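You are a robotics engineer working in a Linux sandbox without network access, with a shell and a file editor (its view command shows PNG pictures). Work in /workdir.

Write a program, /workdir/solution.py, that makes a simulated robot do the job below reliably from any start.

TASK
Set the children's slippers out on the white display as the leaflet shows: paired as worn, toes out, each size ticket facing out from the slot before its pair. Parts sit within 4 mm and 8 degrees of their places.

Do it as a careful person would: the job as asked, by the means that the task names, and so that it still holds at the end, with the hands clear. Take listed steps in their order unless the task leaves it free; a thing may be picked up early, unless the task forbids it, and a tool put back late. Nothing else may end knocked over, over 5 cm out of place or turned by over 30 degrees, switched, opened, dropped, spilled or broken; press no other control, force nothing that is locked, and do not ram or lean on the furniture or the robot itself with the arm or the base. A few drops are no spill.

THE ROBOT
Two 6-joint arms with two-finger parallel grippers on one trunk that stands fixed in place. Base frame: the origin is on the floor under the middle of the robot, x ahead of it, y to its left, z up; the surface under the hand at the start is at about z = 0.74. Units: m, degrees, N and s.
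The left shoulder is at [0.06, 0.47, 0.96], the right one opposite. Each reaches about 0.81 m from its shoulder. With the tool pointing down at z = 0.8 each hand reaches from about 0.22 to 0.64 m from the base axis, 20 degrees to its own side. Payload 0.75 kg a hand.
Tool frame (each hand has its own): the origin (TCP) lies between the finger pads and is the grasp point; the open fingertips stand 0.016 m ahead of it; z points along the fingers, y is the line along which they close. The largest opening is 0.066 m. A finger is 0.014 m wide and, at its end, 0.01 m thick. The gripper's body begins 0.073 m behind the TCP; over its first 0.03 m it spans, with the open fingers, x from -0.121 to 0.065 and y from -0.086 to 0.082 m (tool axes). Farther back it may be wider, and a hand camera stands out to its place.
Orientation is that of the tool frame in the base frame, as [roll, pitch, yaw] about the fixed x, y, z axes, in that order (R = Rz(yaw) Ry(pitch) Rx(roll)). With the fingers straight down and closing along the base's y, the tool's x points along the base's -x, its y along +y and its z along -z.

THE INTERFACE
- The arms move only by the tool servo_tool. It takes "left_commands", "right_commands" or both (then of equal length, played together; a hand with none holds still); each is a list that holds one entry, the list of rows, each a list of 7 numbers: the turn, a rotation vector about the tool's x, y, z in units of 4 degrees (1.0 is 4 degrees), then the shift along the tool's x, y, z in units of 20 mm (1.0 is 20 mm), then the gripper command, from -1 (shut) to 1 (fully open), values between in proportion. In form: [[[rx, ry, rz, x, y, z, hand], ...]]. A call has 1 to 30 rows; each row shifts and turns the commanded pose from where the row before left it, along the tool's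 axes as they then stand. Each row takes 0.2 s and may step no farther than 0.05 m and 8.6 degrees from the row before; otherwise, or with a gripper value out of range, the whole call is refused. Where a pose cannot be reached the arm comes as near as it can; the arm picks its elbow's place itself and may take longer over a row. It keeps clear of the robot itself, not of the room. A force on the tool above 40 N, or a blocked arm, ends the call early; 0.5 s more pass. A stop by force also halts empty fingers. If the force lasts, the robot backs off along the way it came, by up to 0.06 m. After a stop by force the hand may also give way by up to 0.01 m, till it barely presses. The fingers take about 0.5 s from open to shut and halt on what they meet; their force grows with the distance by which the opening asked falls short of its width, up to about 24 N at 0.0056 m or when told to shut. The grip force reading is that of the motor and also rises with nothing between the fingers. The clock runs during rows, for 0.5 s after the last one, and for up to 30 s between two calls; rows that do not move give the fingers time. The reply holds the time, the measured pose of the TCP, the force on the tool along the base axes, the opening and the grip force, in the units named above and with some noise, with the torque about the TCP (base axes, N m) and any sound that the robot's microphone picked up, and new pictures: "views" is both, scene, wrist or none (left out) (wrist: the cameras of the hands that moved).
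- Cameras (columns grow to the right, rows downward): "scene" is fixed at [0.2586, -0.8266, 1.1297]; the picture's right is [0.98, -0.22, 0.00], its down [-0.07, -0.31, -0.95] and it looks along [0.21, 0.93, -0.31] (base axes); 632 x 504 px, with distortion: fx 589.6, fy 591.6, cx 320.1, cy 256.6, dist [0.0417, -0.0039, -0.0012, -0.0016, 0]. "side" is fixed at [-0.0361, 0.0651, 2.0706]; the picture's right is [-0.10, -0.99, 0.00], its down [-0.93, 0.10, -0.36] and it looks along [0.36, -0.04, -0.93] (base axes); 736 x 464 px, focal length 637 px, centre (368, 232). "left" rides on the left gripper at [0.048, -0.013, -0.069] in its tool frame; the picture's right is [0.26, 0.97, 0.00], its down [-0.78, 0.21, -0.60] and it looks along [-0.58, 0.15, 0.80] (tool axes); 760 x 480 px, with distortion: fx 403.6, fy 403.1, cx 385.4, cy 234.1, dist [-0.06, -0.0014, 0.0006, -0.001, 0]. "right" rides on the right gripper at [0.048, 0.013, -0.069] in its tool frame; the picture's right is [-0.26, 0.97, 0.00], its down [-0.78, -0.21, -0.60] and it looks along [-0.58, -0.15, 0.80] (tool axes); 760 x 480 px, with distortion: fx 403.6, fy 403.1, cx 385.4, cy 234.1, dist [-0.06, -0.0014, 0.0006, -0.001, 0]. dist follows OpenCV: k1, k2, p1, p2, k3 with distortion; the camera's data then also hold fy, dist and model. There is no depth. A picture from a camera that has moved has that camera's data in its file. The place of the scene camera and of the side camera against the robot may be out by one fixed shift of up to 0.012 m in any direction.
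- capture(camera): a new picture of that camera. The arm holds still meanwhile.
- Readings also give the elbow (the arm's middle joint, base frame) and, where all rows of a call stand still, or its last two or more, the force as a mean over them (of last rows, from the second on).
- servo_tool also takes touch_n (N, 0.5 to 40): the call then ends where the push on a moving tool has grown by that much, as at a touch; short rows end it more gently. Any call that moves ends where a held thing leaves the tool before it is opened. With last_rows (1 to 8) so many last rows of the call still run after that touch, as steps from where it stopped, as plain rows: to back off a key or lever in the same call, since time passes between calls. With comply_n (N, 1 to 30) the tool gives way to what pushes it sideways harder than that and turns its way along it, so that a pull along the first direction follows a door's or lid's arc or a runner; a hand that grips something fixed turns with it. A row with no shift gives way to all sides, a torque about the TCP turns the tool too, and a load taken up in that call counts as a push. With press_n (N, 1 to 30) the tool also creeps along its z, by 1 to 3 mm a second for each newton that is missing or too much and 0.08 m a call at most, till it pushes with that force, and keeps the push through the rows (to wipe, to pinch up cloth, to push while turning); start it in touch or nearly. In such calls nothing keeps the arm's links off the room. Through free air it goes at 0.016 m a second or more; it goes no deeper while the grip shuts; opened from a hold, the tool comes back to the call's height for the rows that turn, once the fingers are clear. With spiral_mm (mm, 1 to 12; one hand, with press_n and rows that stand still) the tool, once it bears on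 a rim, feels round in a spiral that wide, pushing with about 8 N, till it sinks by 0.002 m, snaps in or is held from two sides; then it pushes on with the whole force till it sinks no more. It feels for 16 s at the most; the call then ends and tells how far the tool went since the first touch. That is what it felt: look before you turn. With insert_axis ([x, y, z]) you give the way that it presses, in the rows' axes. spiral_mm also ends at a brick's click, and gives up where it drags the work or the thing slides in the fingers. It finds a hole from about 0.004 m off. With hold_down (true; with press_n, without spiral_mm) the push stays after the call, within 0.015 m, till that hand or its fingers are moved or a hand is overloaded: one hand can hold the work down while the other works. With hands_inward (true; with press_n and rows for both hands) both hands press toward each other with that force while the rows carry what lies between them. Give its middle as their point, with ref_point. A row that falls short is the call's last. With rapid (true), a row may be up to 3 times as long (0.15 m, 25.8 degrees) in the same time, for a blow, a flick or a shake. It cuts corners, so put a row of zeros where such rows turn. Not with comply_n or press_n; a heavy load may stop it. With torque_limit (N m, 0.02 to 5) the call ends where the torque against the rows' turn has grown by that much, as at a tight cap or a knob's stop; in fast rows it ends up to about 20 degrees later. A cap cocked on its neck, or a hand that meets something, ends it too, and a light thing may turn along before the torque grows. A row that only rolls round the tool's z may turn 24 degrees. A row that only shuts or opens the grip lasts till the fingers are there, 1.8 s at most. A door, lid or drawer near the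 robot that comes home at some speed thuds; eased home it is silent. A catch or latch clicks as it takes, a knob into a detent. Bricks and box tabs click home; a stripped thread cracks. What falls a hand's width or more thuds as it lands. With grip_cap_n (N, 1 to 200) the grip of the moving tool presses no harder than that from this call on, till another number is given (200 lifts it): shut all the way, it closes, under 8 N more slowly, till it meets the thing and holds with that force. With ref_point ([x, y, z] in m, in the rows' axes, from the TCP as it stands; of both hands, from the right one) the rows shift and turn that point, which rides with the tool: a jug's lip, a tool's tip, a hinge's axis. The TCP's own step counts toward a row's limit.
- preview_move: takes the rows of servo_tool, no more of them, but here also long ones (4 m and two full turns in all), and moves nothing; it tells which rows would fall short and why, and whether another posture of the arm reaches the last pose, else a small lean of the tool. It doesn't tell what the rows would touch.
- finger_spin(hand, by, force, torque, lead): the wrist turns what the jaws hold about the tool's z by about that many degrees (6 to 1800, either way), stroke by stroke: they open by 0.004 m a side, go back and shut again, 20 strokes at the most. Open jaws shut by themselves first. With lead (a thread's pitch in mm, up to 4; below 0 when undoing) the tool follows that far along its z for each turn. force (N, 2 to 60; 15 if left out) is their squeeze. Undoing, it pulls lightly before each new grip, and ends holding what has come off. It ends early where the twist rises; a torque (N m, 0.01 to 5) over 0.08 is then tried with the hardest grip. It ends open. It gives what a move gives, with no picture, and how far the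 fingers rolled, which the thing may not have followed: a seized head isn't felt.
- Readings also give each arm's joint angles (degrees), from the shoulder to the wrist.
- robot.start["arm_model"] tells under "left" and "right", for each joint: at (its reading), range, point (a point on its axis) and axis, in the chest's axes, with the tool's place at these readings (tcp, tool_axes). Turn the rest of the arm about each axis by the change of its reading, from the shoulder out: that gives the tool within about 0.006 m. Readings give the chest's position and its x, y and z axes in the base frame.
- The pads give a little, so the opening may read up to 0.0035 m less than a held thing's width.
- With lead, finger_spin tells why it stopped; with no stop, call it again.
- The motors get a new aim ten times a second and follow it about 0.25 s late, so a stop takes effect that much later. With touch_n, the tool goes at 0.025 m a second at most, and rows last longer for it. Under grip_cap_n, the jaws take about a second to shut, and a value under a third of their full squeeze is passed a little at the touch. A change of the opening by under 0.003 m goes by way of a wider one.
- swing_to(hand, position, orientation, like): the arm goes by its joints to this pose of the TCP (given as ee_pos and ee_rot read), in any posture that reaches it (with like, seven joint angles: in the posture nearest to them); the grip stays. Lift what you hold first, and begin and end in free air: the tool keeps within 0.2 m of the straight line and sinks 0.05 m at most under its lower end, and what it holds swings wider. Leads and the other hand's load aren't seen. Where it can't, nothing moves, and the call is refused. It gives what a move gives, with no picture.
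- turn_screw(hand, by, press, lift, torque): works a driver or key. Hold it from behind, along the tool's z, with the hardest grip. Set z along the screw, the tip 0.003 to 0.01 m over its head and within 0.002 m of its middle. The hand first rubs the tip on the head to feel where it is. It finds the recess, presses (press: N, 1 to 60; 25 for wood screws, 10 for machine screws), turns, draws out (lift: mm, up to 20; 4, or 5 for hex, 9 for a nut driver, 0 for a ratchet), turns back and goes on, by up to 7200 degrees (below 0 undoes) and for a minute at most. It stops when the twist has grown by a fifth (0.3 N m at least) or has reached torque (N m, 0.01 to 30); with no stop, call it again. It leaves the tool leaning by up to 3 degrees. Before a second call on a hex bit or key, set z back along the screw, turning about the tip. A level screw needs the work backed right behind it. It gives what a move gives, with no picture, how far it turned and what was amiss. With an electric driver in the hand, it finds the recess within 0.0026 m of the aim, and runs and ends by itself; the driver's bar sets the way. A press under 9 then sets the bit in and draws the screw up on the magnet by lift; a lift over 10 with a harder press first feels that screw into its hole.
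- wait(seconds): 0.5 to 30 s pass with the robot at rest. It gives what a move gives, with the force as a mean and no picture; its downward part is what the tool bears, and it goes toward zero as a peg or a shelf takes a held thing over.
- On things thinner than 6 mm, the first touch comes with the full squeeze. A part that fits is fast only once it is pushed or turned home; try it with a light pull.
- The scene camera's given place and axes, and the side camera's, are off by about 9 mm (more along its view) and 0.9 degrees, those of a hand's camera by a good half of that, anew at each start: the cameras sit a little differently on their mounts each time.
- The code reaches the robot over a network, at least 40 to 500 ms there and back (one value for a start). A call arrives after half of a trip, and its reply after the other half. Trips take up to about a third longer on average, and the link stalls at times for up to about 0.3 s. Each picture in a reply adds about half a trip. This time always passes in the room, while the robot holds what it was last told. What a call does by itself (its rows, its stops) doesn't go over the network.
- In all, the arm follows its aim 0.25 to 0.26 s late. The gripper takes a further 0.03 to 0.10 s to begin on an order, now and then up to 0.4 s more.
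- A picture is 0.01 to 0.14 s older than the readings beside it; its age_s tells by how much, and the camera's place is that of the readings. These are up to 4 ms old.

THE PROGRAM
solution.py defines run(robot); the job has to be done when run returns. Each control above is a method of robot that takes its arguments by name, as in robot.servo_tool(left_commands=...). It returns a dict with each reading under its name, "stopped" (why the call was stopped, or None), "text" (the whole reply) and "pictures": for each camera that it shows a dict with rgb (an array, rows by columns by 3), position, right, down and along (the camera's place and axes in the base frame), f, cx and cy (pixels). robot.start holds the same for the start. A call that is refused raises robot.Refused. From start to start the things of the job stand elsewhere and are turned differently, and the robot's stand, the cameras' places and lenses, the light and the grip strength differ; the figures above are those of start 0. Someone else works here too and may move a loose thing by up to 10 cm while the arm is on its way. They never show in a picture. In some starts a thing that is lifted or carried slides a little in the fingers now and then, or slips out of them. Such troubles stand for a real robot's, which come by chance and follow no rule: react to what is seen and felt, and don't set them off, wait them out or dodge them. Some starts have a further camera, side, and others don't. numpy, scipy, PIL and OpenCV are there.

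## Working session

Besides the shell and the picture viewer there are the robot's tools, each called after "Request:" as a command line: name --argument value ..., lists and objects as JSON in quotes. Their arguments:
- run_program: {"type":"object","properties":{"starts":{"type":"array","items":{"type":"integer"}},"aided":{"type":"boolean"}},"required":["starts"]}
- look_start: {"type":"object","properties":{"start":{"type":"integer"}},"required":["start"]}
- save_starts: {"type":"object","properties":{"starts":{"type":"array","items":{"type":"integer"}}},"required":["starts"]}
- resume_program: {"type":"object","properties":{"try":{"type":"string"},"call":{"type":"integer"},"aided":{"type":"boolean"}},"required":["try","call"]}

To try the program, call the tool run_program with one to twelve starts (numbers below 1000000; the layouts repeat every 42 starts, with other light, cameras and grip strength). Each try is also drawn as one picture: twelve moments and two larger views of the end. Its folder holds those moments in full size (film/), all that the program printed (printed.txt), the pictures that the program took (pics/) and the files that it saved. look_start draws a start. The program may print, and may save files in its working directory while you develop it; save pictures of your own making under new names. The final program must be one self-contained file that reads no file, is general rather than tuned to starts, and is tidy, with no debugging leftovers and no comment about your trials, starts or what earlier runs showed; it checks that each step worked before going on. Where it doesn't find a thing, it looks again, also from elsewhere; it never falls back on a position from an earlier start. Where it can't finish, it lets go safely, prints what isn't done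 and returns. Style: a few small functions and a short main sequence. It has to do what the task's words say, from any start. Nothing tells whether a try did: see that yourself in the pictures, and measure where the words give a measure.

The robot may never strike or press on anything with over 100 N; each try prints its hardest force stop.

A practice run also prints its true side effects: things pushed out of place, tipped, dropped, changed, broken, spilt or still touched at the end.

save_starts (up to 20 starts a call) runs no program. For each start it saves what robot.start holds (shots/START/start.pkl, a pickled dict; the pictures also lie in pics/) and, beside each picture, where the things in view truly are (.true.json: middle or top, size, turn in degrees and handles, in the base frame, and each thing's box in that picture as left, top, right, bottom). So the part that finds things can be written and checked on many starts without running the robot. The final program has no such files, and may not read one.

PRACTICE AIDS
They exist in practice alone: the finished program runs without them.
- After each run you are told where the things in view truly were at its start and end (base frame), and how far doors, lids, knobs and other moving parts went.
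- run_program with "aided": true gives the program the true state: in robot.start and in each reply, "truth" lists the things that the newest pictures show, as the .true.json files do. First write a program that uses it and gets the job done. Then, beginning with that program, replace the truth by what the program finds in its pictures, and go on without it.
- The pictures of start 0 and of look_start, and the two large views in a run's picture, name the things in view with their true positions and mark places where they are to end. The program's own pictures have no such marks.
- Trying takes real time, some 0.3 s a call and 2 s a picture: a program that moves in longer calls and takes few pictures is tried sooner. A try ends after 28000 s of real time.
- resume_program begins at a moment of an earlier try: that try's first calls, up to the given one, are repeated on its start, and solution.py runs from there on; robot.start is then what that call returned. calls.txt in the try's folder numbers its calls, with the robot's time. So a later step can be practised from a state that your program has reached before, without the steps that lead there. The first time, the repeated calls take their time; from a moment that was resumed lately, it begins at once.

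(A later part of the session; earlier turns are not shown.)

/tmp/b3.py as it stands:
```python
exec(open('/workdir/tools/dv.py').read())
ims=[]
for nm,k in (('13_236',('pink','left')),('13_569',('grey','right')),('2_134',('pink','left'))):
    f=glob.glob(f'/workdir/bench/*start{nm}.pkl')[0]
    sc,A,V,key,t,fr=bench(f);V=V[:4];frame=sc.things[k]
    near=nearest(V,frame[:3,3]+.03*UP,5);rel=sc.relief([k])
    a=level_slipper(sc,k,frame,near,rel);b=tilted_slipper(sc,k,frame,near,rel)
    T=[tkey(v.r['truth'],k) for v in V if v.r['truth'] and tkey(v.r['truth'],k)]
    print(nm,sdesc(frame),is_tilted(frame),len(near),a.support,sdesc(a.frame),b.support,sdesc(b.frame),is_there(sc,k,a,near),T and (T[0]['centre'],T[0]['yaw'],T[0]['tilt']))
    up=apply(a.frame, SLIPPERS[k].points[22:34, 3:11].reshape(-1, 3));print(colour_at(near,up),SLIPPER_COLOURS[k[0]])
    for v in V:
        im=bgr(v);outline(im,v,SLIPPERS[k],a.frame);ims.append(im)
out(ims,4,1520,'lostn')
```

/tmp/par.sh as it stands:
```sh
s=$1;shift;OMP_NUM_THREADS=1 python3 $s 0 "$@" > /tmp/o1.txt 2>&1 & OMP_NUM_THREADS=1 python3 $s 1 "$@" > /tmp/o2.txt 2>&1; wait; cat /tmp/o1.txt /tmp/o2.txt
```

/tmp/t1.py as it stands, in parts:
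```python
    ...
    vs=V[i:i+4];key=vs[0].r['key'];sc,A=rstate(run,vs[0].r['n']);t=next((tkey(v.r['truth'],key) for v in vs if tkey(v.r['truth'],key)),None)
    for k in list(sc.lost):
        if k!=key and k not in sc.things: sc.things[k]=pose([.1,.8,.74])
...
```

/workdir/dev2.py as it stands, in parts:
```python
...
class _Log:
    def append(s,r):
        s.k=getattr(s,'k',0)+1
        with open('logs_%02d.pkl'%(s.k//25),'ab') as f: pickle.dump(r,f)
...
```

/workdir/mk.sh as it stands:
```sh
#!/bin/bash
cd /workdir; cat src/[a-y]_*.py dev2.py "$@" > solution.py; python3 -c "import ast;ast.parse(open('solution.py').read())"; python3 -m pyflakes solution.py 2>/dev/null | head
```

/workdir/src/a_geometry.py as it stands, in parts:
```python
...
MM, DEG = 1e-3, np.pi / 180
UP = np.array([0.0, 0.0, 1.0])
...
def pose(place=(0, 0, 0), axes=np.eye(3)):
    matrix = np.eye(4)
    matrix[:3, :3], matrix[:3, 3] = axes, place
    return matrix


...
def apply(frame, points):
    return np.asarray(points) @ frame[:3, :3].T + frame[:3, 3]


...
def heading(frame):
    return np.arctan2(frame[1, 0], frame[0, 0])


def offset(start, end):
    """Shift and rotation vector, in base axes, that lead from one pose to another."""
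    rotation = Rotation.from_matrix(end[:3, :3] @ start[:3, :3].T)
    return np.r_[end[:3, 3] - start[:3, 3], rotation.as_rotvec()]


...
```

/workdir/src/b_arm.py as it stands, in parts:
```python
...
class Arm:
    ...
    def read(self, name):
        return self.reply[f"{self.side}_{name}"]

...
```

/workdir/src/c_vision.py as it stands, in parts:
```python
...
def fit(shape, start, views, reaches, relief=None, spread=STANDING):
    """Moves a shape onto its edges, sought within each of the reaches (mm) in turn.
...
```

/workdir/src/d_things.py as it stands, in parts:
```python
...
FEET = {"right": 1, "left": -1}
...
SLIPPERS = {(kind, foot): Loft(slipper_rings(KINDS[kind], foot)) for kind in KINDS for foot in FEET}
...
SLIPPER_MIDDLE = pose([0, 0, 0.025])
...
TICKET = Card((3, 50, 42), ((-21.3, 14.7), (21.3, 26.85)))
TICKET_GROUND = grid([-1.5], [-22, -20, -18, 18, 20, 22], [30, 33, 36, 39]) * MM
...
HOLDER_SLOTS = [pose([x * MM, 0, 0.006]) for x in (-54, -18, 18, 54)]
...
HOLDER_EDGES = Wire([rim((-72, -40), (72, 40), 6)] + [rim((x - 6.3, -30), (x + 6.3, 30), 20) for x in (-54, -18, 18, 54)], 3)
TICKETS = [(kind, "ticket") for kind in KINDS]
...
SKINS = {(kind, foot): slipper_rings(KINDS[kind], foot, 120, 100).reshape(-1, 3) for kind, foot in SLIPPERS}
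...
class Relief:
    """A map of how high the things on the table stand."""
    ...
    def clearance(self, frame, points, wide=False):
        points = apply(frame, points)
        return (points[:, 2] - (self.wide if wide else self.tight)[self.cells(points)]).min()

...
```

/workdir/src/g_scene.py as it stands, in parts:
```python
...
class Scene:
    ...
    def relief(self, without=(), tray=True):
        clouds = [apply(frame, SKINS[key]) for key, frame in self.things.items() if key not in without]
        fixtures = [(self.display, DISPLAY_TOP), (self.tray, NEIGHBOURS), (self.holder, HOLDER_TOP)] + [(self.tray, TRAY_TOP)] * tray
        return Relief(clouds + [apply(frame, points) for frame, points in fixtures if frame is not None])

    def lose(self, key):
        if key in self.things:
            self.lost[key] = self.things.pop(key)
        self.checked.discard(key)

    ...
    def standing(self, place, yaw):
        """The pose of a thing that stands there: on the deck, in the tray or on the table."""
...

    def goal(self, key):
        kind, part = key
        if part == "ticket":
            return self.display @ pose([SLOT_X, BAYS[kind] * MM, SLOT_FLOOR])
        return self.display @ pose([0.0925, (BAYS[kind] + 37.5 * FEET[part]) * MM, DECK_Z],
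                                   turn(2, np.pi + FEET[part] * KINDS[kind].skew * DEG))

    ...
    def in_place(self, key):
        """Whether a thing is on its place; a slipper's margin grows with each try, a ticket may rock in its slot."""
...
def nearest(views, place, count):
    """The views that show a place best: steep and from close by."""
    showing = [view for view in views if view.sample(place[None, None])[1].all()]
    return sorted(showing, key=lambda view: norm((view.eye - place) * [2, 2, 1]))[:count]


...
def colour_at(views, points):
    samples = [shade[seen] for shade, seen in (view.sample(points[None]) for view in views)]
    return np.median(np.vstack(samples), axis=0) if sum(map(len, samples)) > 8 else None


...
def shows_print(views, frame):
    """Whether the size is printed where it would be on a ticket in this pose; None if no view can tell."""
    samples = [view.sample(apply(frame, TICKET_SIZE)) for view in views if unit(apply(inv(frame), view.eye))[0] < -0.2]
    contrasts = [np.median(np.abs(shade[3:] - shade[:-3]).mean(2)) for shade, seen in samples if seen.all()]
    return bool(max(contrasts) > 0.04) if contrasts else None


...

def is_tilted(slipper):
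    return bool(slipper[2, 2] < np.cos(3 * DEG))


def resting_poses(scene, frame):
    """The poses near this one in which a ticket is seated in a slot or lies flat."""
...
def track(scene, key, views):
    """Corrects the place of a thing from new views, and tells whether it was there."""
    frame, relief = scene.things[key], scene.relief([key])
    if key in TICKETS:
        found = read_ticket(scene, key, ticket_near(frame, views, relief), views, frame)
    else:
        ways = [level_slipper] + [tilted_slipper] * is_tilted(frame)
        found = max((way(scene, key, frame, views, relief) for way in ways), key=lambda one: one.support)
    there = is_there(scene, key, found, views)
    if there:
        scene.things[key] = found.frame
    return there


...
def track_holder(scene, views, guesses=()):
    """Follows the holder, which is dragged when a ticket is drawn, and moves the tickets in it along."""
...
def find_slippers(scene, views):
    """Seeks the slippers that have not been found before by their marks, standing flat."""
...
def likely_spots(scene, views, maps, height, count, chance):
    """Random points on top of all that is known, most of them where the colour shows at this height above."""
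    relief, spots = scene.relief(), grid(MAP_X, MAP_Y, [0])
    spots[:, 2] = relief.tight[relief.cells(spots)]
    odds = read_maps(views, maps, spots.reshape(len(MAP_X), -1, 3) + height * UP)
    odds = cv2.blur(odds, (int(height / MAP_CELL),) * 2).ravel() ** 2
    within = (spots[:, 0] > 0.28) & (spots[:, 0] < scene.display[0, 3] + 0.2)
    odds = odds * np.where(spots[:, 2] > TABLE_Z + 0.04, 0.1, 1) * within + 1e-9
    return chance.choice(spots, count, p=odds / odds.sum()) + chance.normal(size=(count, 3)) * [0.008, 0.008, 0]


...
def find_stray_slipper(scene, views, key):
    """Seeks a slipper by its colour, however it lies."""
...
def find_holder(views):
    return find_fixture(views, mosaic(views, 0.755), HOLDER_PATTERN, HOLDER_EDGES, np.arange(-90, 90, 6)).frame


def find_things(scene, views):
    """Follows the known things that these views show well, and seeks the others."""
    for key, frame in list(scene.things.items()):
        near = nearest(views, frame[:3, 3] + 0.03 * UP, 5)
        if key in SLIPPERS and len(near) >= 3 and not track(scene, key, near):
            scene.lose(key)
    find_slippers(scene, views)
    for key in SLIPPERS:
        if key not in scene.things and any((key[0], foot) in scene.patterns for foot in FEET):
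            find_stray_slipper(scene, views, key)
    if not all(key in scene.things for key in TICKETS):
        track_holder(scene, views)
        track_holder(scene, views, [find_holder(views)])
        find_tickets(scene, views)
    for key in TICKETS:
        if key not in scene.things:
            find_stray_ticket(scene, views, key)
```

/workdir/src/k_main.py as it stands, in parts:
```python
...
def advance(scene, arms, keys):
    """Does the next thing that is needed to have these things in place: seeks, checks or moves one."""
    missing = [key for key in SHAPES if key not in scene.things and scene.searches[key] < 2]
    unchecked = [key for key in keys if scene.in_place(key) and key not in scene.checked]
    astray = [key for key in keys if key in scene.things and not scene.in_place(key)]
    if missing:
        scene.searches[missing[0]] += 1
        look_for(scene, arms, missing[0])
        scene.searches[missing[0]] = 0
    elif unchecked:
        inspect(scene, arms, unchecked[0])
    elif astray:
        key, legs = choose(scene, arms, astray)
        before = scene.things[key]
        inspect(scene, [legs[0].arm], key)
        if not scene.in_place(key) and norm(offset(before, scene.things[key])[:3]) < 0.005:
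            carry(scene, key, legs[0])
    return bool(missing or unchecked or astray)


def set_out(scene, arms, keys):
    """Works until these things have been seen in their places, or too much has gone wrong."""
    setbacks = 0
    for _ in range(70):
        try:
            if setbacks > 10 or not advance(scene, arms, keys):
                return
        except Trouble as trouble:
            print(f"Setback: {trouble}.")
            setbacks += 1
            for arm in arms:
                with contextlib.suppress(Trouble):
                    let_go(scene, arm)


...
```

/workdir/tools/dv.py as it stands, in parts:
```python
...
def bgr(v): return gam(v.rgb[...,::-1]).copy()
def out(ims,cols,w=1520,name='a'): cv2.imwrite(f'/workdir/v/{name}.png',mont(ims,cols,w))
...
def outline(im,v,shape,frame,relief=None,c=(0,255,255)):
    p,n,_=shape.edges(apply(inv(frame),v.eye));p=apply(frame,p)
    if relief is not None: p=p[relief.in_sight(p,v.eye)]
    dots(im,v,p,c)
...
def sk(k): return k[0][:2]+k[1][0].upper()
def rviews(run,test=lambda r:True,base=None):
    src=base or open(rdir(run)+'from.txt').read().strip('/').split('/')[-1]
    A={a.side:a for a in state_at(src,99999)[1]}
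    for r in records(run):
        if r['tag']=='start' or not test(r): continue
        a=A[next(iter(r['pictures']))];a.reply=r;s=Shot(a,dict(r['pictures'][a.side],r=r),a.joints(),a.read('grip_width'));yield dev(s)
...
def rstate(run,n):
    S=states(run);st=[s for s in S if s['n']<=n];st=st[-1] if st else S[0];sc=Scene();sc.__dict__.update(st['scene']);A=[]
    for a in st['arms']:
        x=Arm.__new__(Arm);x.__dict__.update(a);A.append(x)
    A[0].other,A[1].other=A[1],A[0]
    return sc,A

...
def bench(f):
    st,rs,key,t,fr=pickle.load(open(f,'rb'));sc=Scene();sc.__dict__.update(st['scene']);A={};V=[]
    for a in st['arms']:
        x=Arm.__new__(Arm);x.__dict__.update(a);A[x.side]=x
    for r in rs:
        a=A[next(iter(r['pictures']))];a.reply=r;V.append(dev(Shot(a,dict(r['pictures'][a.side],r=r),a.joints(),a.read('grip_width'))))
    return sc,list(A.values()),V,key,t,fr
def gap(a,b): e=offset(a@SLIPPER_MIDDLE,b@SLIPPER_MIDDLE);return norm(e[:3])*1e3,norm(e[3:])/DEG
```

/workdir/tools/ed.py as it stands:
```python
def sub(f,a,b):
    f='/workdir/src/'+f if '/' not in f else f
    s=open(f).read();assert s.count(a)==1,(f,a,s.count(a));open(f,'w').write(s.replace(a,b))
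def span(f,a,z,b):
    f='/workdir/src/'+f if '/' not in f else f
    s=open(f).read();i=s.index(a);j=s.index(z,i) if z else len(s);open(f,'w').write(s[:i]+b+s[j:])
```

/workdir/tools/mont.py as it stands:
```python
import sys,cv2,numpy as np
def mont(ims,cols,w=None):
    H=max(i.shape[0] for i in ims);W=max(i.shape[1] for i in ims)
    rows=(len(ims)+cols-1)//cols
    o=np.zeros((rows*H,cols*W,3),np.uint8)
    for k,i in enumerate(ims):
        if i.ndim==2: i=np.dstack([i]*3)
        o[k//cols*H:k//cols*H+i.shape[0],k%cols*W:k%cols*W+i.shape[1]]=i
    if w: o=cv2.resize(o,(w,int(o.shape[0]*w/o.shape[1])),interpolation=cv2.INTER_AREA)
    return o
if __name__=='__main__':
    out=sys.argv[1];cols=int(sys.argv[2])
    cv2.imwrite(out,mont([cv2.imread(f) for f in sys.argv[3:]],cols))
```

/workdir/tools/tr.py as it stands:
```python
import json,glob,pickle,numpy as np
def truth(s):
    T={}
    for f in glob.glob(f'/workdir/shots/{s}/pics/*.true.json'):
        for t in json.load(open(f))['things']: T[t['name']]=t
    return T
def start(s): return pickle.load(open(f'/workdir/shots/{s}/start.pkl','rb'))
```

```bash
cd /workdir; sed -i "s/^    T=\[tkey.*/    T=None/" /tmp/b3.py; python3 /tmp/b3.py
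```

```text
13_236 [394. -53. 773.] [ 4. -0. -0.] False 4 0.649083049472173 [394. -53. 773.] [ 5. -0. -0.] 0.5021508405032582 [396. -57. 780.] [ 7. -9. 15.] False None
[-0.69 -0.75 -0.65] (-0.06, -0.31, -0.27)
13_569 [392. 140. 773.] [-0. -0. -0.] False 3 0.6388574088158684 [392. 140. 773.] [-1. -0. -0.] 0.6162095858223144 [392. 140. 775.] [-1. -3. -3.] False None
[-1.07 -1.13 -1.18] (-0.42, -0.44, -0.44)
2_134 [379. -44. 769.] [ 2. -0. -0.] False 4 0.7267161593756835 [378. -43. 769.] [ 3. -0. -0.] 0.5696780768371081 [380. -43. 768.] [ 3.  3. -1.] False None
[-0.66 -0.73 -0.64] (-0.06, -0.31, -0.27)
```

View /workdir/v/lostn.png

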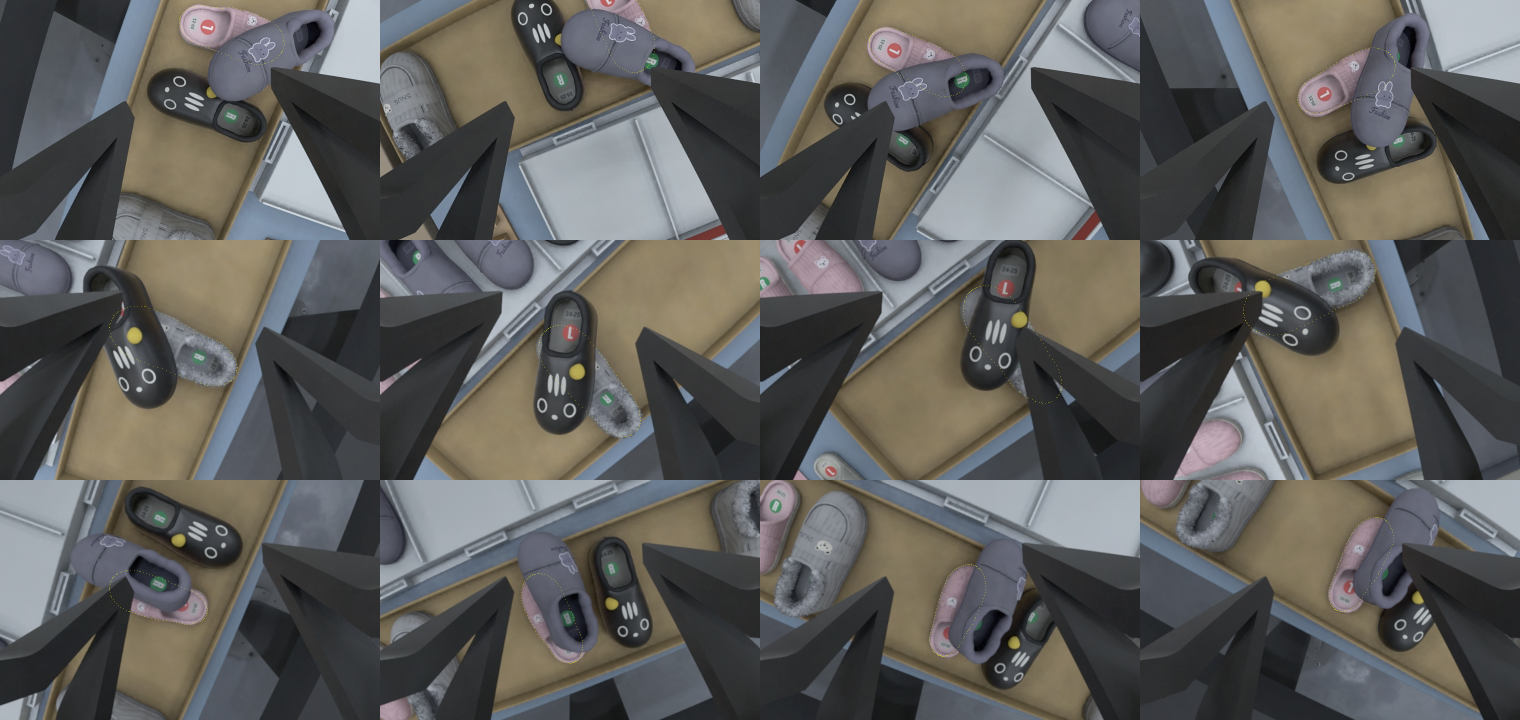

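```bash
cd /workdir; cat tools/dropdata.py; grep -n "is_tilted" src/*.py; python3 - <<'E'
exec(open('/workdir/tools/ed.py').read())
sub('g_scene.py','''def is_tilted(slipper):
    return bool(slipper[2, 2] < np.cos(3 * DEG))


''','')
sub('g_scene.py','''    def goal(self, key):
''','''    def is_propped(self, slipper):
        """Whether a slipper in this pose does not stand flat."""
        floor = self.standing((slipper @ SLIPPER_MIDDLE)[:3, 3], 0)
        return bool(slipper[2, 2] < np.cos(3 * DEG) or abs(slipper[2, 3] - floor[2, 3]) > 0.006)

    def is_covered(self, key, frame):
        """Whether another slipper lies on a thing in this pose."""
        above = [apply(other, SKINS[slipper]) for slipper, other in self.things.items() if slipper in SLIPPERS and slipper != key
                 and self.is_propped(other) and offset(frame @ SLIPPER_MIDDLE, other @ SLIPPER_MIDDLE)[2] > 0]
        return Relief(above).clearance(frame, SKINS[key]) < -0.02

    def goal(self, key):
''')
sub('g_scene.py','[tilted_slipper] * is_tilted(frame)','[tilted_slipper] * scene.is_propped(frame)')
sub('i_moves.py','is_tilted(frame)','scene.is_propped(frame)')
span('g_scene.py','def find_things(scene, views):','    if not all(key in scene.things for key in TICKETS):','''def find_things(scene, views):
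    """Follows the known slippers that these views show well, and seeks all that is missing."""
    missing = [key for key in SLIPPERS if key not in scene.things]
    for key, frame in list(scene.things.items()):
        near = nearest(views, frame[:3, 3] + 0.03 * UP, 5)
        if key in SLIPPERS and len(near) >= 3 and not track(scene, key, near):
            scene.lose(key)
    find_slippers(scene, views)
    for key in sorted(SLIPPERS, key=lambda key: key not in missing):
        if key not in missing and key not in scene.things and scene.is_covered(key, scene.lost[key]):
            scene.things[key] = scene.lost[key]
        if key not in scene.things and any((key[0], foot) in scene.patterns for foot in FEET):
            find_stray_slipper(scene, views, key)
''')
sub('k_main.py','''    unchecked = [key for key in keys if scene.in_place(key) and key not in scene.checked]
    astray = [key for key in keys if key in scene.things and not scene.in_place(key)]
''','''    free = [key for key in keys if key in scene.things and not scene.is_covered(key, scene.things[key])]
    unchecked = [key for key in free if scene.in_place(key) and key not in scene.checked]
    astray = [key for key in free if not scene.in_place(key)]
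''')
sub('k_main.py','''    setbacks = 0
''','''    setbacks = 0
    scene.searches.clear()
''')
E
cat > /tmp/b4.py <<'E'
exec(open('/workdir/tools/dv.py').read())
for f in sorted(glob.glob('/workdir/bench/*.pkl'))[:8]:
    sc,A,V,key,t,fr=bench(f);print(f,[v.tag for v in V],t)
E
python3 /tmp/b4.py | cut -c1-400
```

```text
exec(open('/workdir/tools/dv.py').read())
os.makedirs('/workdir/bench',exist_ok=True)
for d in sorted(sum((glob.glob(f'/workdir/runs/{r}*/') for r in sys.argv[1:]),[])):
    run=d.split('/')[-2];L=[l.split() for l in open(d+'notes.txt')];R=[r for r in records(run) if r['tag']!='start'];ST=states(run)
    for n,key,t,f in pickle.load(open(d+'found.pkl','rb')):
        i=max(j for j,w in enumerate(L) if w[2]=='look_for' and int(w[0])<n);n0=int(L[i][0])
        if 'left the tool' not in ' '.join(L[i-1]) and 'practice' not in L[i-1] or (run=='030_start26' and n>204): continue
        st=[s for s in ST if s['n']<=n0][-1];rs=[{k:v for k,v in r.items() if k!='truth'} for r in R if n0<r['n']<=n]
        pickle.dump((st,rs,key,t,f),open(f'/workdir/bench/{run[4:]}_{n}.pkl','wb'))
src/g_scene.py:148:def is_tilted(slipper):
src/g_scene.py:259:        ways = [level_slipper] + [tilted_slipper] * is_tilted(frame)
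src/i_moves.py:16:        views += [look_at(arms, relief, frame, unlike=views)] if scene.in_place(key) or is_tilted(frame) else []
/workdir/bench/start13_121.pkl ['_capture', '_capture', '_capture', '_capture', '_capture', '_capture'] {'name': 'small left-foot purple rabbit slipper', 'centre': [0.438, 0.049, 0.781], 'size': [0.064, 0.15, 0.047], 'yaw': -85.0, 'tilt': 11, 'foot_top_z': [0.743, 0.819]}
/workdir/bench/start13_204.pkl ['_capture', '_capture', '_capture', '_capture', '_capture', '_capture'] {'name': 'small right-foot purple rabbit slipper', 'centre': [0.409, -0.248, 0.768], 'size': [0.064, 0.15, 0.047], 'yaw': 87.0, 'tilt': 0, 'foot_top_z': [0.744, 0.791]}
/workdir/bench/start13_236.pkl ['_capture', '_capture', '_capture', '_capture', '_capture', '_capture'] {'name': 'small right-foot purple rabbit slipper', 'centre': [0.44, -0.068, 0.802], 'size': [0.064, 0.15, 0.047], 'yaw': -42.0, 'tilt': 22, 'foot_top_z': [0.75, 0.853]}
/workdir/bench/start13_329.pkl ['_capture', '_capture', '_capture', '_capture', '_capture', '_capture'] {'name': 'small left-foot pink mule', 'centre': [0.392, -0.055, 0.765], 'size': [0.058, 0.139, 0.041], 'yaw': 97.0, 'tilt': 0, 'foot_top_z': [0.744, 0.785]}
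/workdir/bench/start13_359.pkl ['_capture', '_capture', '_capture', '_capture', '_capture', '_capture'] {'name': 'small left-foot pink mule', 'centre': [0.392, -0.054, 0.765], 'size': [0.058, 0.139, 0.041], 'yaw': 97.0, 'tilt': 0, 'foot_top_z': [0.744, 0.785]}
/workdir/bench/start13_439.pkl ['_capture', '_capture', '_capture', '_capture', '_capture', '_capture'] {'name': 'small right-foot black cat slipper', 'centre': [0.397, -0.151, 0.769], 'size': [0.067, 0.161, 0.051], 'yaw': -92.0, 'tilt': 0, 'foot_top_z': [0.744, 0.795]}
/workdir/bench/start13_468.pkl ['_capture', '_capture', '_capture', '_capture', '_capture', '_capture'] {'name': 'small right-foot black cat slipper', 'centre': [0.394, -0.153, 0.769], 'size': [0.067, 0.161, 0.051], 'yaw': -92.0, 'tilt': 0, 'foot_top_z': [0.744, 0.795]}
/workdir/bench/start13_534.pkl ['_capture', '_capture', '_capture', '_capture', '_capture', '_capture'] {'name': 'small left-foot black cat slipper', 'centre': [0.425, 0.254, 0.77], 'size': [0.067, 0.161, 0.051], 'yaw': 161.0, 'tilt': 0, 'foot_top_z': [0.744, 0.795]}
```

```bash
cd /workdir; cat > /tmp/b2.py <<'E'
exec(open('/workdir/tools/dv.py').read())
if len(sys.argv)>2: exec(open(sys.argv[2]).read())
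o=[];t0=time.time();F=sorted(glob.glob('/workdir/bench/*.pkl'))[int(sys.argv[1])::2];n=0
_t=is_there
def is_there(sc,k,found,views):
    global LAST;LAST=found;return _t(sc,k,found,views)
for f in F:
    sc,A,V,key,t,fr=bench(f);had=set(sc.things)
    if t['tilt']<2 and t['foot_top_z'][0]<.746: continue
    find_things(sc,V[:4]);g=sc.things.get(key);e=None if g is None else gap(g,fr)
    lost=[sk(k) for k in had if k not in sc.things];cov=[sk(k) for k in sc.things if sc.is_covered(k,sc.things[k])]
    ok=g is not None and track(sc,key,V[4:6]);h=LAST.frame
    print(f.split('start')[1][:-4],sk(key),'t%d'%t['tilt'],e and np.round(e),lost,'cov',cov,'| track',ok,'%.2f'%LAST.support,np.round(gap(h,fr)),'moved',np.round(gap(h,g)),'tilt %.0f'%np.degrees(np.arccos(min(1,h[2,2]))),sc.is_propped(h))
E
timeout 570 bash /tmp/par.sh /tmp/b2.py
```

```text
13_121 puL t11 [0. 6.] [] cov [] | track True 1.04 [ 1. 10.] moved [1. 5.] tilt 14 True
13_236 puR t22 [0. 3.] [] cov ['blR', 'piL'] | track True 0.99 [1. 3.] moved [1. 1.] tilt 22 True
13_569 blL t13 [0. 6.] [] cov ['grR'] | track True 0.99 [2. 7.] moved [2. 3.] tilt 13 True
13_782 grL t14 [1. 4.] [] cov [] | track True 0.96 [0. 2.] moved [1. 2.] tilt 13 True
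19_155 puL t14 [2. 4.] [] cov [] | track True 1.00 [1. 4.] moved [2. 3.] tilt 16 True
19_315 puR t30 [0. 1.] [] cov ['grR', 'puL'] | track True 0.91 [1. 8.] moved [1. 8.] tilt 26 True
19_446 piR t0 [0. 0.] [] cov [] | track True 0.98 [0. 0.] moved [0. 0.] tilt 0 False
19_586 blL t24 [4. 3.] [] cov [] | track True 1.02 [0. 7.] moved [4. 5.] tilt 27 True
26_119 puL t15 [1. 1.] [] cov [] | track True 0.98 [1. 6.] moved [2. 7.] tilt 18 True
2_198 puR t46 [1. 1.] [] cov ['blR', 'piL'] | track True 0.87 [0. 6.] moved [1. 6.] tilt 42 True
2_399 piR t22 [ 3. 19.] [] cov ['blL', 'piL'] | track True 0.73 [1. 9.] moved [ 2. 10.] tilt 22 True
2_648 grL t12 [2. 9.] [] cov [] | track True 0.86 [0. 1.] moved [1. 9.] tilt 9 True
2_790 grL t60 [1. 4.] [] cov ['grT'] | track True 0.88 [1. 1.] moved [2. 2.] tilt 61 True
33_269 piL t15 [ 6. 16.] [] cov [] | track True 0.94 [ 6. 15.] moved [1. 2.] tilt 11 True
8_186 puL t19 [ 7. 13.] [] cov [] | track True 1.01 [1. 3.] moved [ 7. 15.] tilt 20 True
8_330 piL t35 [4. 9.] [] cov ['puR'] | track True 0.90 [2. 5.] moved [ 3. 13.] tilt 36 True
19_117 puL t14 [1. 5.] [] cov [] | track True 1.02 [1. 7.] moved [1. 4.] tilt 16 True
19_235 puR t31 [1. 7.] [] cov ['grR', 'puL'] | track True 0.93 [3. 3.] moved [2. 9.] tilt 27 True
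19_406 piR t45 [ 8. 10.] [] cov ['piL'] | track True 0.68 [3. 8.] moved [5. 7.] tilt 53 True
19_624 blL t25 [1. 3.] [] cov ['blR'] | track True 1.04 [1. 5.] moved [1. 2.] tilt 27 True
2_134 puR t22 [1. 1.] [] cov ['piL'] | track True 0.98 [1. 1.] moved [1. 2.] tilt 24 True
2_366 piR t36 [ 4. 17.] [] cov ['piL'] | track True 0.68 [ 9. 27.] moved [ 9. 12.] tilt 45 True
2_680 grL t86 [4. 5.] [] cov [] | track True 0.70 [1. 0.] moved [5. 5.] tilt 84 True
33_118 puL t11 [1. 8.] [] cov [] | track True 1.02 [0. 7.] moved [1. 2.] tilt 12 True
33_197 puR t41 [0. 6.] [] cov ['blR'] | track True 1.01 [1. 2.] moved [1. 8.] tilt 41 True
8_547 grL t15 [3. 8.] [] cov [] | track True 0.65 [2. 4.] moved [1. 5.] tilt 12 True
```

```bash
cd /workdir; ls runs | tr '\n' ' '; cat /tmp/t13.py; echo ------; cat /tmp/t2.py; sed -i 's/    for k in list(sc.lost):/    if not getattr(sc,"patterns",None): sc.patterns={k:np.zeros(VAMPS[k].size) for k in SLIPPERS}\n    for k in list(sc.lost):/' /tmp/t1.py; (OMP_NUM_THREADS=1 python3 /tmp/t1.py 026 > /tmp/o1.txt 2>&1 & OMP_NUM_THREADS=1 python3 /tmp/t1.py 027 > /tmp/o2.txt 2>&1; wait); cat /tmp/o1.txt /tmp/o2.txt | sed 's/np.float64//g' | cut -c1-220
```

```text
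004_start2 005_start0 006_start0 007_start0 008_start0 009_start0 010_start0 010_start7 011_start0 012_start0 013_start0 014_start0 015_start0 016_start0 017_start3 017_start36 017_start40 017_start7 018_start0 018_start15 018_start21 018_start7 019_start11 019_start32 020_start11 020_start21 021_start0 021_start17 022_start0 022_start11 022_start17 022_start21 022_start32 022_start36 023_start0 024_start0 025_start11 025_start15 025_start27 025_start36 025_start40 025_start7 026_start15 027_start15 028_start1 028_start18 028_start21 028_start23 028_start24 028_start6 029_start12 029_start29 029_start36 029_start41 029_start5 029_start6 030_start13 030_start19 030_start2 030_start26 030_start33 030_start8 exec(open('/workdir/tools/dv.py').read())
for s in map(int,sys.argv[1:]):
    run='028_start%d'%s;sc,A=rstate(run,0);V=list(views_of(run,lambda r:r['tag']=='survey'));o=[]
    for k in TICKETS: sc.things.pop(k)
    _a=accept
    def accept(scene,views,fits): o.append(round(float(fits[0][0].support),2));_a(scene,views,fits)
    find_tickets(sc,V);accept=_a;print(s,o,len(sc.things))
------
exec(open('/workdir/tools/dv.py').read())
for run in sys.argv[1:]:
    L=log(run);A,S=shots_of(L);S=S[:26];t0=time.time()
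    print(run,'cal',calibrate(A,S));sc=Scene();find_display(sc,A,S);V=[develop(s) for s in S];find_tray(sc,V);sc.holder=find_holder(V);h=sc.holder;find_things(sc,V)
    print(len(sc.things),'things %.0fs'%(time.time()-t0),offset(h,sc.holder)/U[6:],[ (sk(k),(inv(sc.holder)@sc.things[k])[:3,3]*1e3) for k in TICKETS if k in sc.things])
('purple', 'ticket') ([0.432, -0.049, 0.745], -91.0, 90) guess [437. -51. 747.] n[-0.06 -0.06  1.  ] up[ 1.   -0.04  0.06] 1.2s
   fits [((0.93), 4), ((0.92), 4), ((0.93), 4), ((0.93), 4), ((0.93), 4), ((0.72), 121), ((0.39), 69)]
   -> [435. -52. 745.] n[0. 0. 1.] up[ 1.   -0.03  0.  ] 10.7s lost: []
('grey', 'ticket') ([0.506, -0.259, 0.771], -90.0, 10) guess [ 690. -176.  767.] n[ 0.94  0.31 -0.17] up[ 0.24 -0.2   0.95] 1.1s
   fits [((0.32), 207), ((0.33), 205), ((0.24), 210), ((0.37), 182), ((0.66), 177), ((0.74), 6), ((0.68), 34)]
   -> [ 507. -263.  766.] n[-1.    0.02 -0.  ] up[-0.  0.  1.] 9.9s lost: []
('pink', 'ticket') ([0.566, -0.424, 0.741], -93.0, 90) guess [ 566. -427.  743.] n[ 0.04 -0.04 -1.  ] up[-1.    0.08 -0.05] 0.8s
   fits [((0.55), 80), ((0.55), 80), ((0.55), 80), ((0.55), 80)]
   fits [((0.5), 112), ((0.5), 112), ((0.5), 112), ((0.5), 112)]
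   fits [((0.45), 145), ((0.45), 145), ((0.45), 145), ((0.45), 145)]
   fits [((0.91), 178), ((0.91), 178), ((0.91), 178), ((0.91), 178)]
   fits [((0.93), 3), ((0.93), 3), ((0.93), 3), ((0.93), 3), ((0.93), 3), ((0.0), 635), ((0.36), 87)]
   -> [ 566. -427.  742.] n[0. 0. 1.] up[ 1.   -0.07 -0.  ] 11.2s lost: []
('black', 'ticket') ([0.743, -0.431, 0.767], -103.0, 0) guess [ 664. -160.  799.] n[-0.35  0.23 -0.91] up[ 0.27 -0.9  -0.33] 1.0s
   fits [((0.58), 296), ((0.56), 198), ((0.64), 287), ((0.14), 315), ((0.49), 207), ((0.0), 400), ((0.49), 52)]
   -> False 6.6s lost: ['blT']
('purple', 'ticket') ([0.644, -0.4, 0.761], -65.0, 90) guess [ 646. -405.  764.] n[0.   0.03 1.  ] up[ 0.91  0.42 -0.01] 1.0s
   fits [((0.9), 4), ((0.9), 4), ((0.91), 4), ((0.91), 4), ((0.72), 3), ((0.73), 485), ((0.47), 63)]
   -> [ 644. -404.  763.] n[-0.06 -0.01 -1.  ] up[-0.91 -0.42  0.06] 10.6s lost: []
('grey', 'ticket') ([0.415, -0.204, 0.745], -80.0, 90) guess [ 416. -206.  749.] n[ 0.08 -0.09 -0.99] up[-0.98 -0.16 -0.07] 1.1s
   fits [((0.89), 3), ((0.89), 3), ((0.89), 3), ((0.89), 3), ((0.89), 3), ((0.65), 111), ((0.74), 91)]
   -> [ 417. -207.  745.] n[-0. -0. -1.] up[-0.99 -0.16  0.  ] 10.3s lost: []
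('pink', 'ticket') ([0.482, -0.24, 0.753], -91.0, 56) guess [ 483. -243.  752.] n[ 0.56 -0.    0.83] up[ 0.83 -0.   -0.56] 0.8s
   fits [((0.39), 235), ((0.39), 235), ((0.39), 235), ((0.39), 235)]
   fits [((0.54), 265), ((0.54), 265), ((0.54), 265), ((0.54), 265)]
   fits [((0.48), 298), ((0.48), 298), ((0.48), 298), ((0.48), 298)]
   fits [((0.94), 331), ((0.94), 331), ((0.94), 331), ((0.94), 331)]
   fits [((0.87), 3), ((0.87), 3), ((0.87), 3), ((0.87), 3), ((0.56), 8), ((0.77), 429), ((0.74), 76)]
   -> [ 483. -243.  754.] n[-0.54 -0.01 -0.84] up[ 0.84 -0.02 -0.53] 11.2s lost: []
('black', 'ticket') ([0.775, -0.441, 0.745], -97.0, 99) guess [ 626. -245.  781.] n[ 0.5   0.84 -0.22] up[-0.86  0.51 -0.04] 1.0s
   fits [((0.35), 169), ((0.2), 174), ((0.37), 398), ((0.0), 250), ((0.44), 221), ((0.44), 433), ((0.45), 80)]
   -> False 7.3s lost: ['blT']
```

```bash
cd /workdir; python3 - <<'E'
exec(open('/workdir/tools/ed.py').read())
sub('g_scene.py','''    within = (spots[:, 0] > 0.28) & (spots[:, 0] < scene.display[0, 3] + 0.2)
''','''    back, aside, _ = apply(inv(scene.display), spots).T
    within = (spots[:, 0] > 0.28) & (back < np.where(np.abs(aside) < 0.33, 0.2, 0.3))
''')
E
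(OMP_NUM_THREADS=1 python3 /tmp/t1.py 026 > /tmp/o1.txt 2>&1 & OMP_NUM_THREADS=1 python3 /tmp/t1.py 027 > /tmp/o2.txt 2>&1; wait); cat /tmp/o1.txt /tmp/o2.txt | grep -v fits | cut -c1-220; bash /tmp/par.sh /tmp/b1.py; (OMP_NUM_THREADS=1 python3 /tmp/t2.py 017_start7 017_start40 > /tmp/o1.txt 2>&1 & OMP_NUM_THREADS=1 python3 /tmp/t2.py 017_start3 017_start36 > /tmp/o2.txt 2>&1; wait); cat /tmp/o1.txt /tmp/o2.txt | cut -c1-300
```

```text
('purple', 'ticket') ([0.432, -0.049, 0.745], -91.0, 90) guess [437. -52. 747.] n[ 0.   -0.12 -0.99] up[ 1.   -0.03  0.01] 1.1s
   -> [435. -52. 745.] n[0. 0. 1.] up[ 1.   -0.03  0.  ] 10.5s lost: []
('grey', 'ticket') ([0.506, -0.259, 0.771], -90.0, 10) guess [564. -83. 824.] n[-0.05  1.    0.03] up[-1.   -0.05  0.05] 0.7s
   -> [ 507. -263.  766.] n[-1.    0.02 -0.  ] up[-0.  0.  1.] 9.1s lost: []
('pink', 'ticket') ([0.566, -0.424, 0.741], -93.0, 90) guess [ 566. -427.  745.] n[-0.03 -0.02  1.  ] up[-1.    0.08 -0.03] 0.7s
   -> [ 566. -427.  742.] n[0. 0. 1.] up[ 1.   -0.07 -0.  ] 10.3s lost: []
('black', 'ticket') ([0.743, -0.431, 0.767], -103.0, 0) guess [ 657. -133.  768.] n[-0.04  0.65 -0.76] up[ 0.08 -0.76 -0.65] 1.0s
   -> False 7.7s lost: ['blT']
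('purple', 'ticket') ([0.644, -0.4, 0.761], -65.0, 90) guess [ 645. -405.  764.] n[ 0.06  0.03 -1.  ] up[-0.9  -0.42 -0.07] 1.1s
   -> [ 644. -404.  763.] n[-0.06 -0.01 -1.  ] up[-0.91 -0.42  0.06] 9.8s lost: []
('grey', 'ticket') ([0.415, -0.204, 0.745], -80.0, 90) guess [ 416. -206.  747.] n[-0.08  0.07  0.99] up[-0.98 -0.19 -0.07] 0.7s
   -> [ 417. -207.  745.] n[-0. -0. -1.] up[-0.99 -0.16  0.  ] 10.6s lost: []
('pink', 'ticket') ([0.482, -0.24, 0.753], -91.0, 56) guess [ 483. -243.  752.] n[ 0.55 -0.03  0.83] up[ 0.83  0.01 -0.55] 0.8s
   -> [ 483. -243.  754.] n[-0.55 -0.01 -0.84] up[-0.84  0.02  0.55] 10.0s lost: []
('black', 'ticket') ([0.775, -0.441, 0.745], -97.0, 99) guess [ 772. -446.  749.] n[ 0.23 -0.04  0.97] up[-0.96  0.12  0.24] 1.0s
   -> [ 774. -446.  746.] n[ 0.18 -0.04  0.98] up[ 0.98 -0.13 -0.18] 10.5s lost: []
0 of 27 2.1s []
2 of 27 2.0s ['19_406piR t45 1.8', '2_366piR t36 1.9']
017_start7 cal 0.000766157486422138
12 things 33s [ 0.24  0.21 -0.56 -0.02 -0.    0.11] [('piT', array([18.65,  0.02,  6.22])), ('puT', array([-53.57,  -0.16,   6.08])), ('blT', array([54.63, -0.09,  6.17])), ('grT', array([-17.57,  -0.08,   6.2 ]))]
017_start40 cal 0.0007141579789849907
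12 things 40s [ 0.06  0.1  -0.25 -0.    0.02  0.01] [('piT', array([18.85,  0.09,  6.23])), ('puT', array([-53.06,   0.06,   6.14])), ('blT', array([54.76, -0.07,  6.16])), ('grT', array([-17.09,   0.14,   6.19]))]
017_start3 cal 0.0008898005163151254
12 things 35s [-0.06 -0.05  0.02 -0.05  0.03 -0.02] [('piT', array([18.74,  0.13,  6.18])), ('puT', array([-53.37,   0.07,   6.32])), ('blT', array([54.48,  0.02,  6.06])), ('grT', array([-17.15,   0.09,   6.04]))]
017_start36 cal 0.0007011148333355271
12 things 35s [ 0.04 -0.07 -0.04 -0.    0.03 -0.02] [('piT', array([18.91, -0.17,  6.39])), ('puT', array([-53.26,   0.03,   6.25])), ('blT', array([54.72, -0.22,  6.11])), ('grT', array([-17.21,  -0.19,   6.4 ]))]
```

```bash
cd /workdir; cp v/drop_026.png v/drop_026_b.png; python3 - <<'E'
exec(open('/workdir/tools/dv.py').read())
V=list(rviews('026',lambda r:r['tag']=='drop_at'))[12:16];key=V[0].r['key'];sc,A=rstate('026',V[0].r['n'])
print(key,sc.holder[:3,3],np.degrees(heading(sc.holder)),[ (t['centre'],t['yaw']) for t in V[0].r['truth'] if 'holder' in t['name'] or 'ticket' in t['name']])
track_holder(sc,V);print(sc.holder[:3,3]);h=find_holder(V);print(h[:3,3]);track_holder(sc,V,[h]);print(sc.holder[:3,3])
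ims=[]
for v in V:
    im=bgr(v);outline(im,v,HOLDER_EDGES,sc.holder);outline(im,v,TICKET,sc.holder@HOLDER_SLOTS[3],c=(255,0,255));ims.append(im)
st=sc.holder@HOLDER_SLOTS[3];near=nearest([view for view in V if apply(inv(st), view.eye)[0] < -0.04], st[:3, 3] + 0.035 * UP, 4);f=fit(TICKET,st,near,(4,2.5,1.5),sc.relief());print(len(near),f.support,shows_print(near,f.frame),colour_at(near,apply(f.frame,TICKET_GROUND)))
out(ims,2,1300,'blk026')
E
```

```text
('black', 'ticket') [ 0.7  -0.42  0.74] -13.156733822921467 [([0.566, -0.424, 0.741], -93.0), ([0.432, -0.049, 0.745], -91.0), ([0.743, -0.431, 0.767], -103.0), ([0.506, -0.259, 0.771], -90.0), ([0.691, -0.42, 0.75], -103.0)]
[ 0.69 -0.42  0.74]
[ 0.69 -0.42  0.74]
[ 0.69 -0.42  0.74]
0 0.0 None None
```

View /workdir/v/blk026.png

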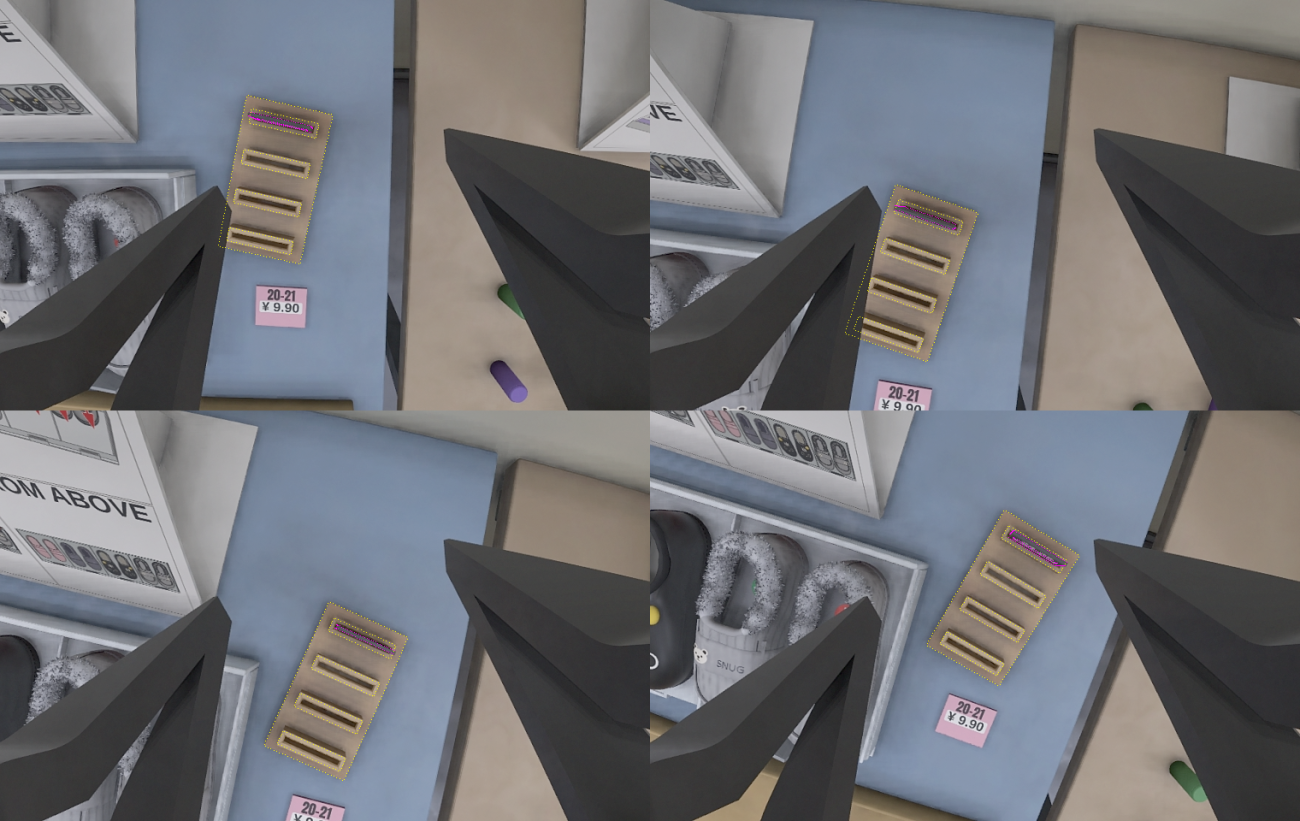

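```bash
cd /workdir; ./mk.sh; rm -rf src_bak6; cp -r src src_bak6; free -m; df -h /workdir | tail -1; du -sh runs
```

```text
               total        used        free      shared  buff/cache   available
Mem:            3991         363        3075          13         780        3627
Swap:              0           0           0
/dev/vda        252G  7.5G   74G  10% /
5.2G	runs
```

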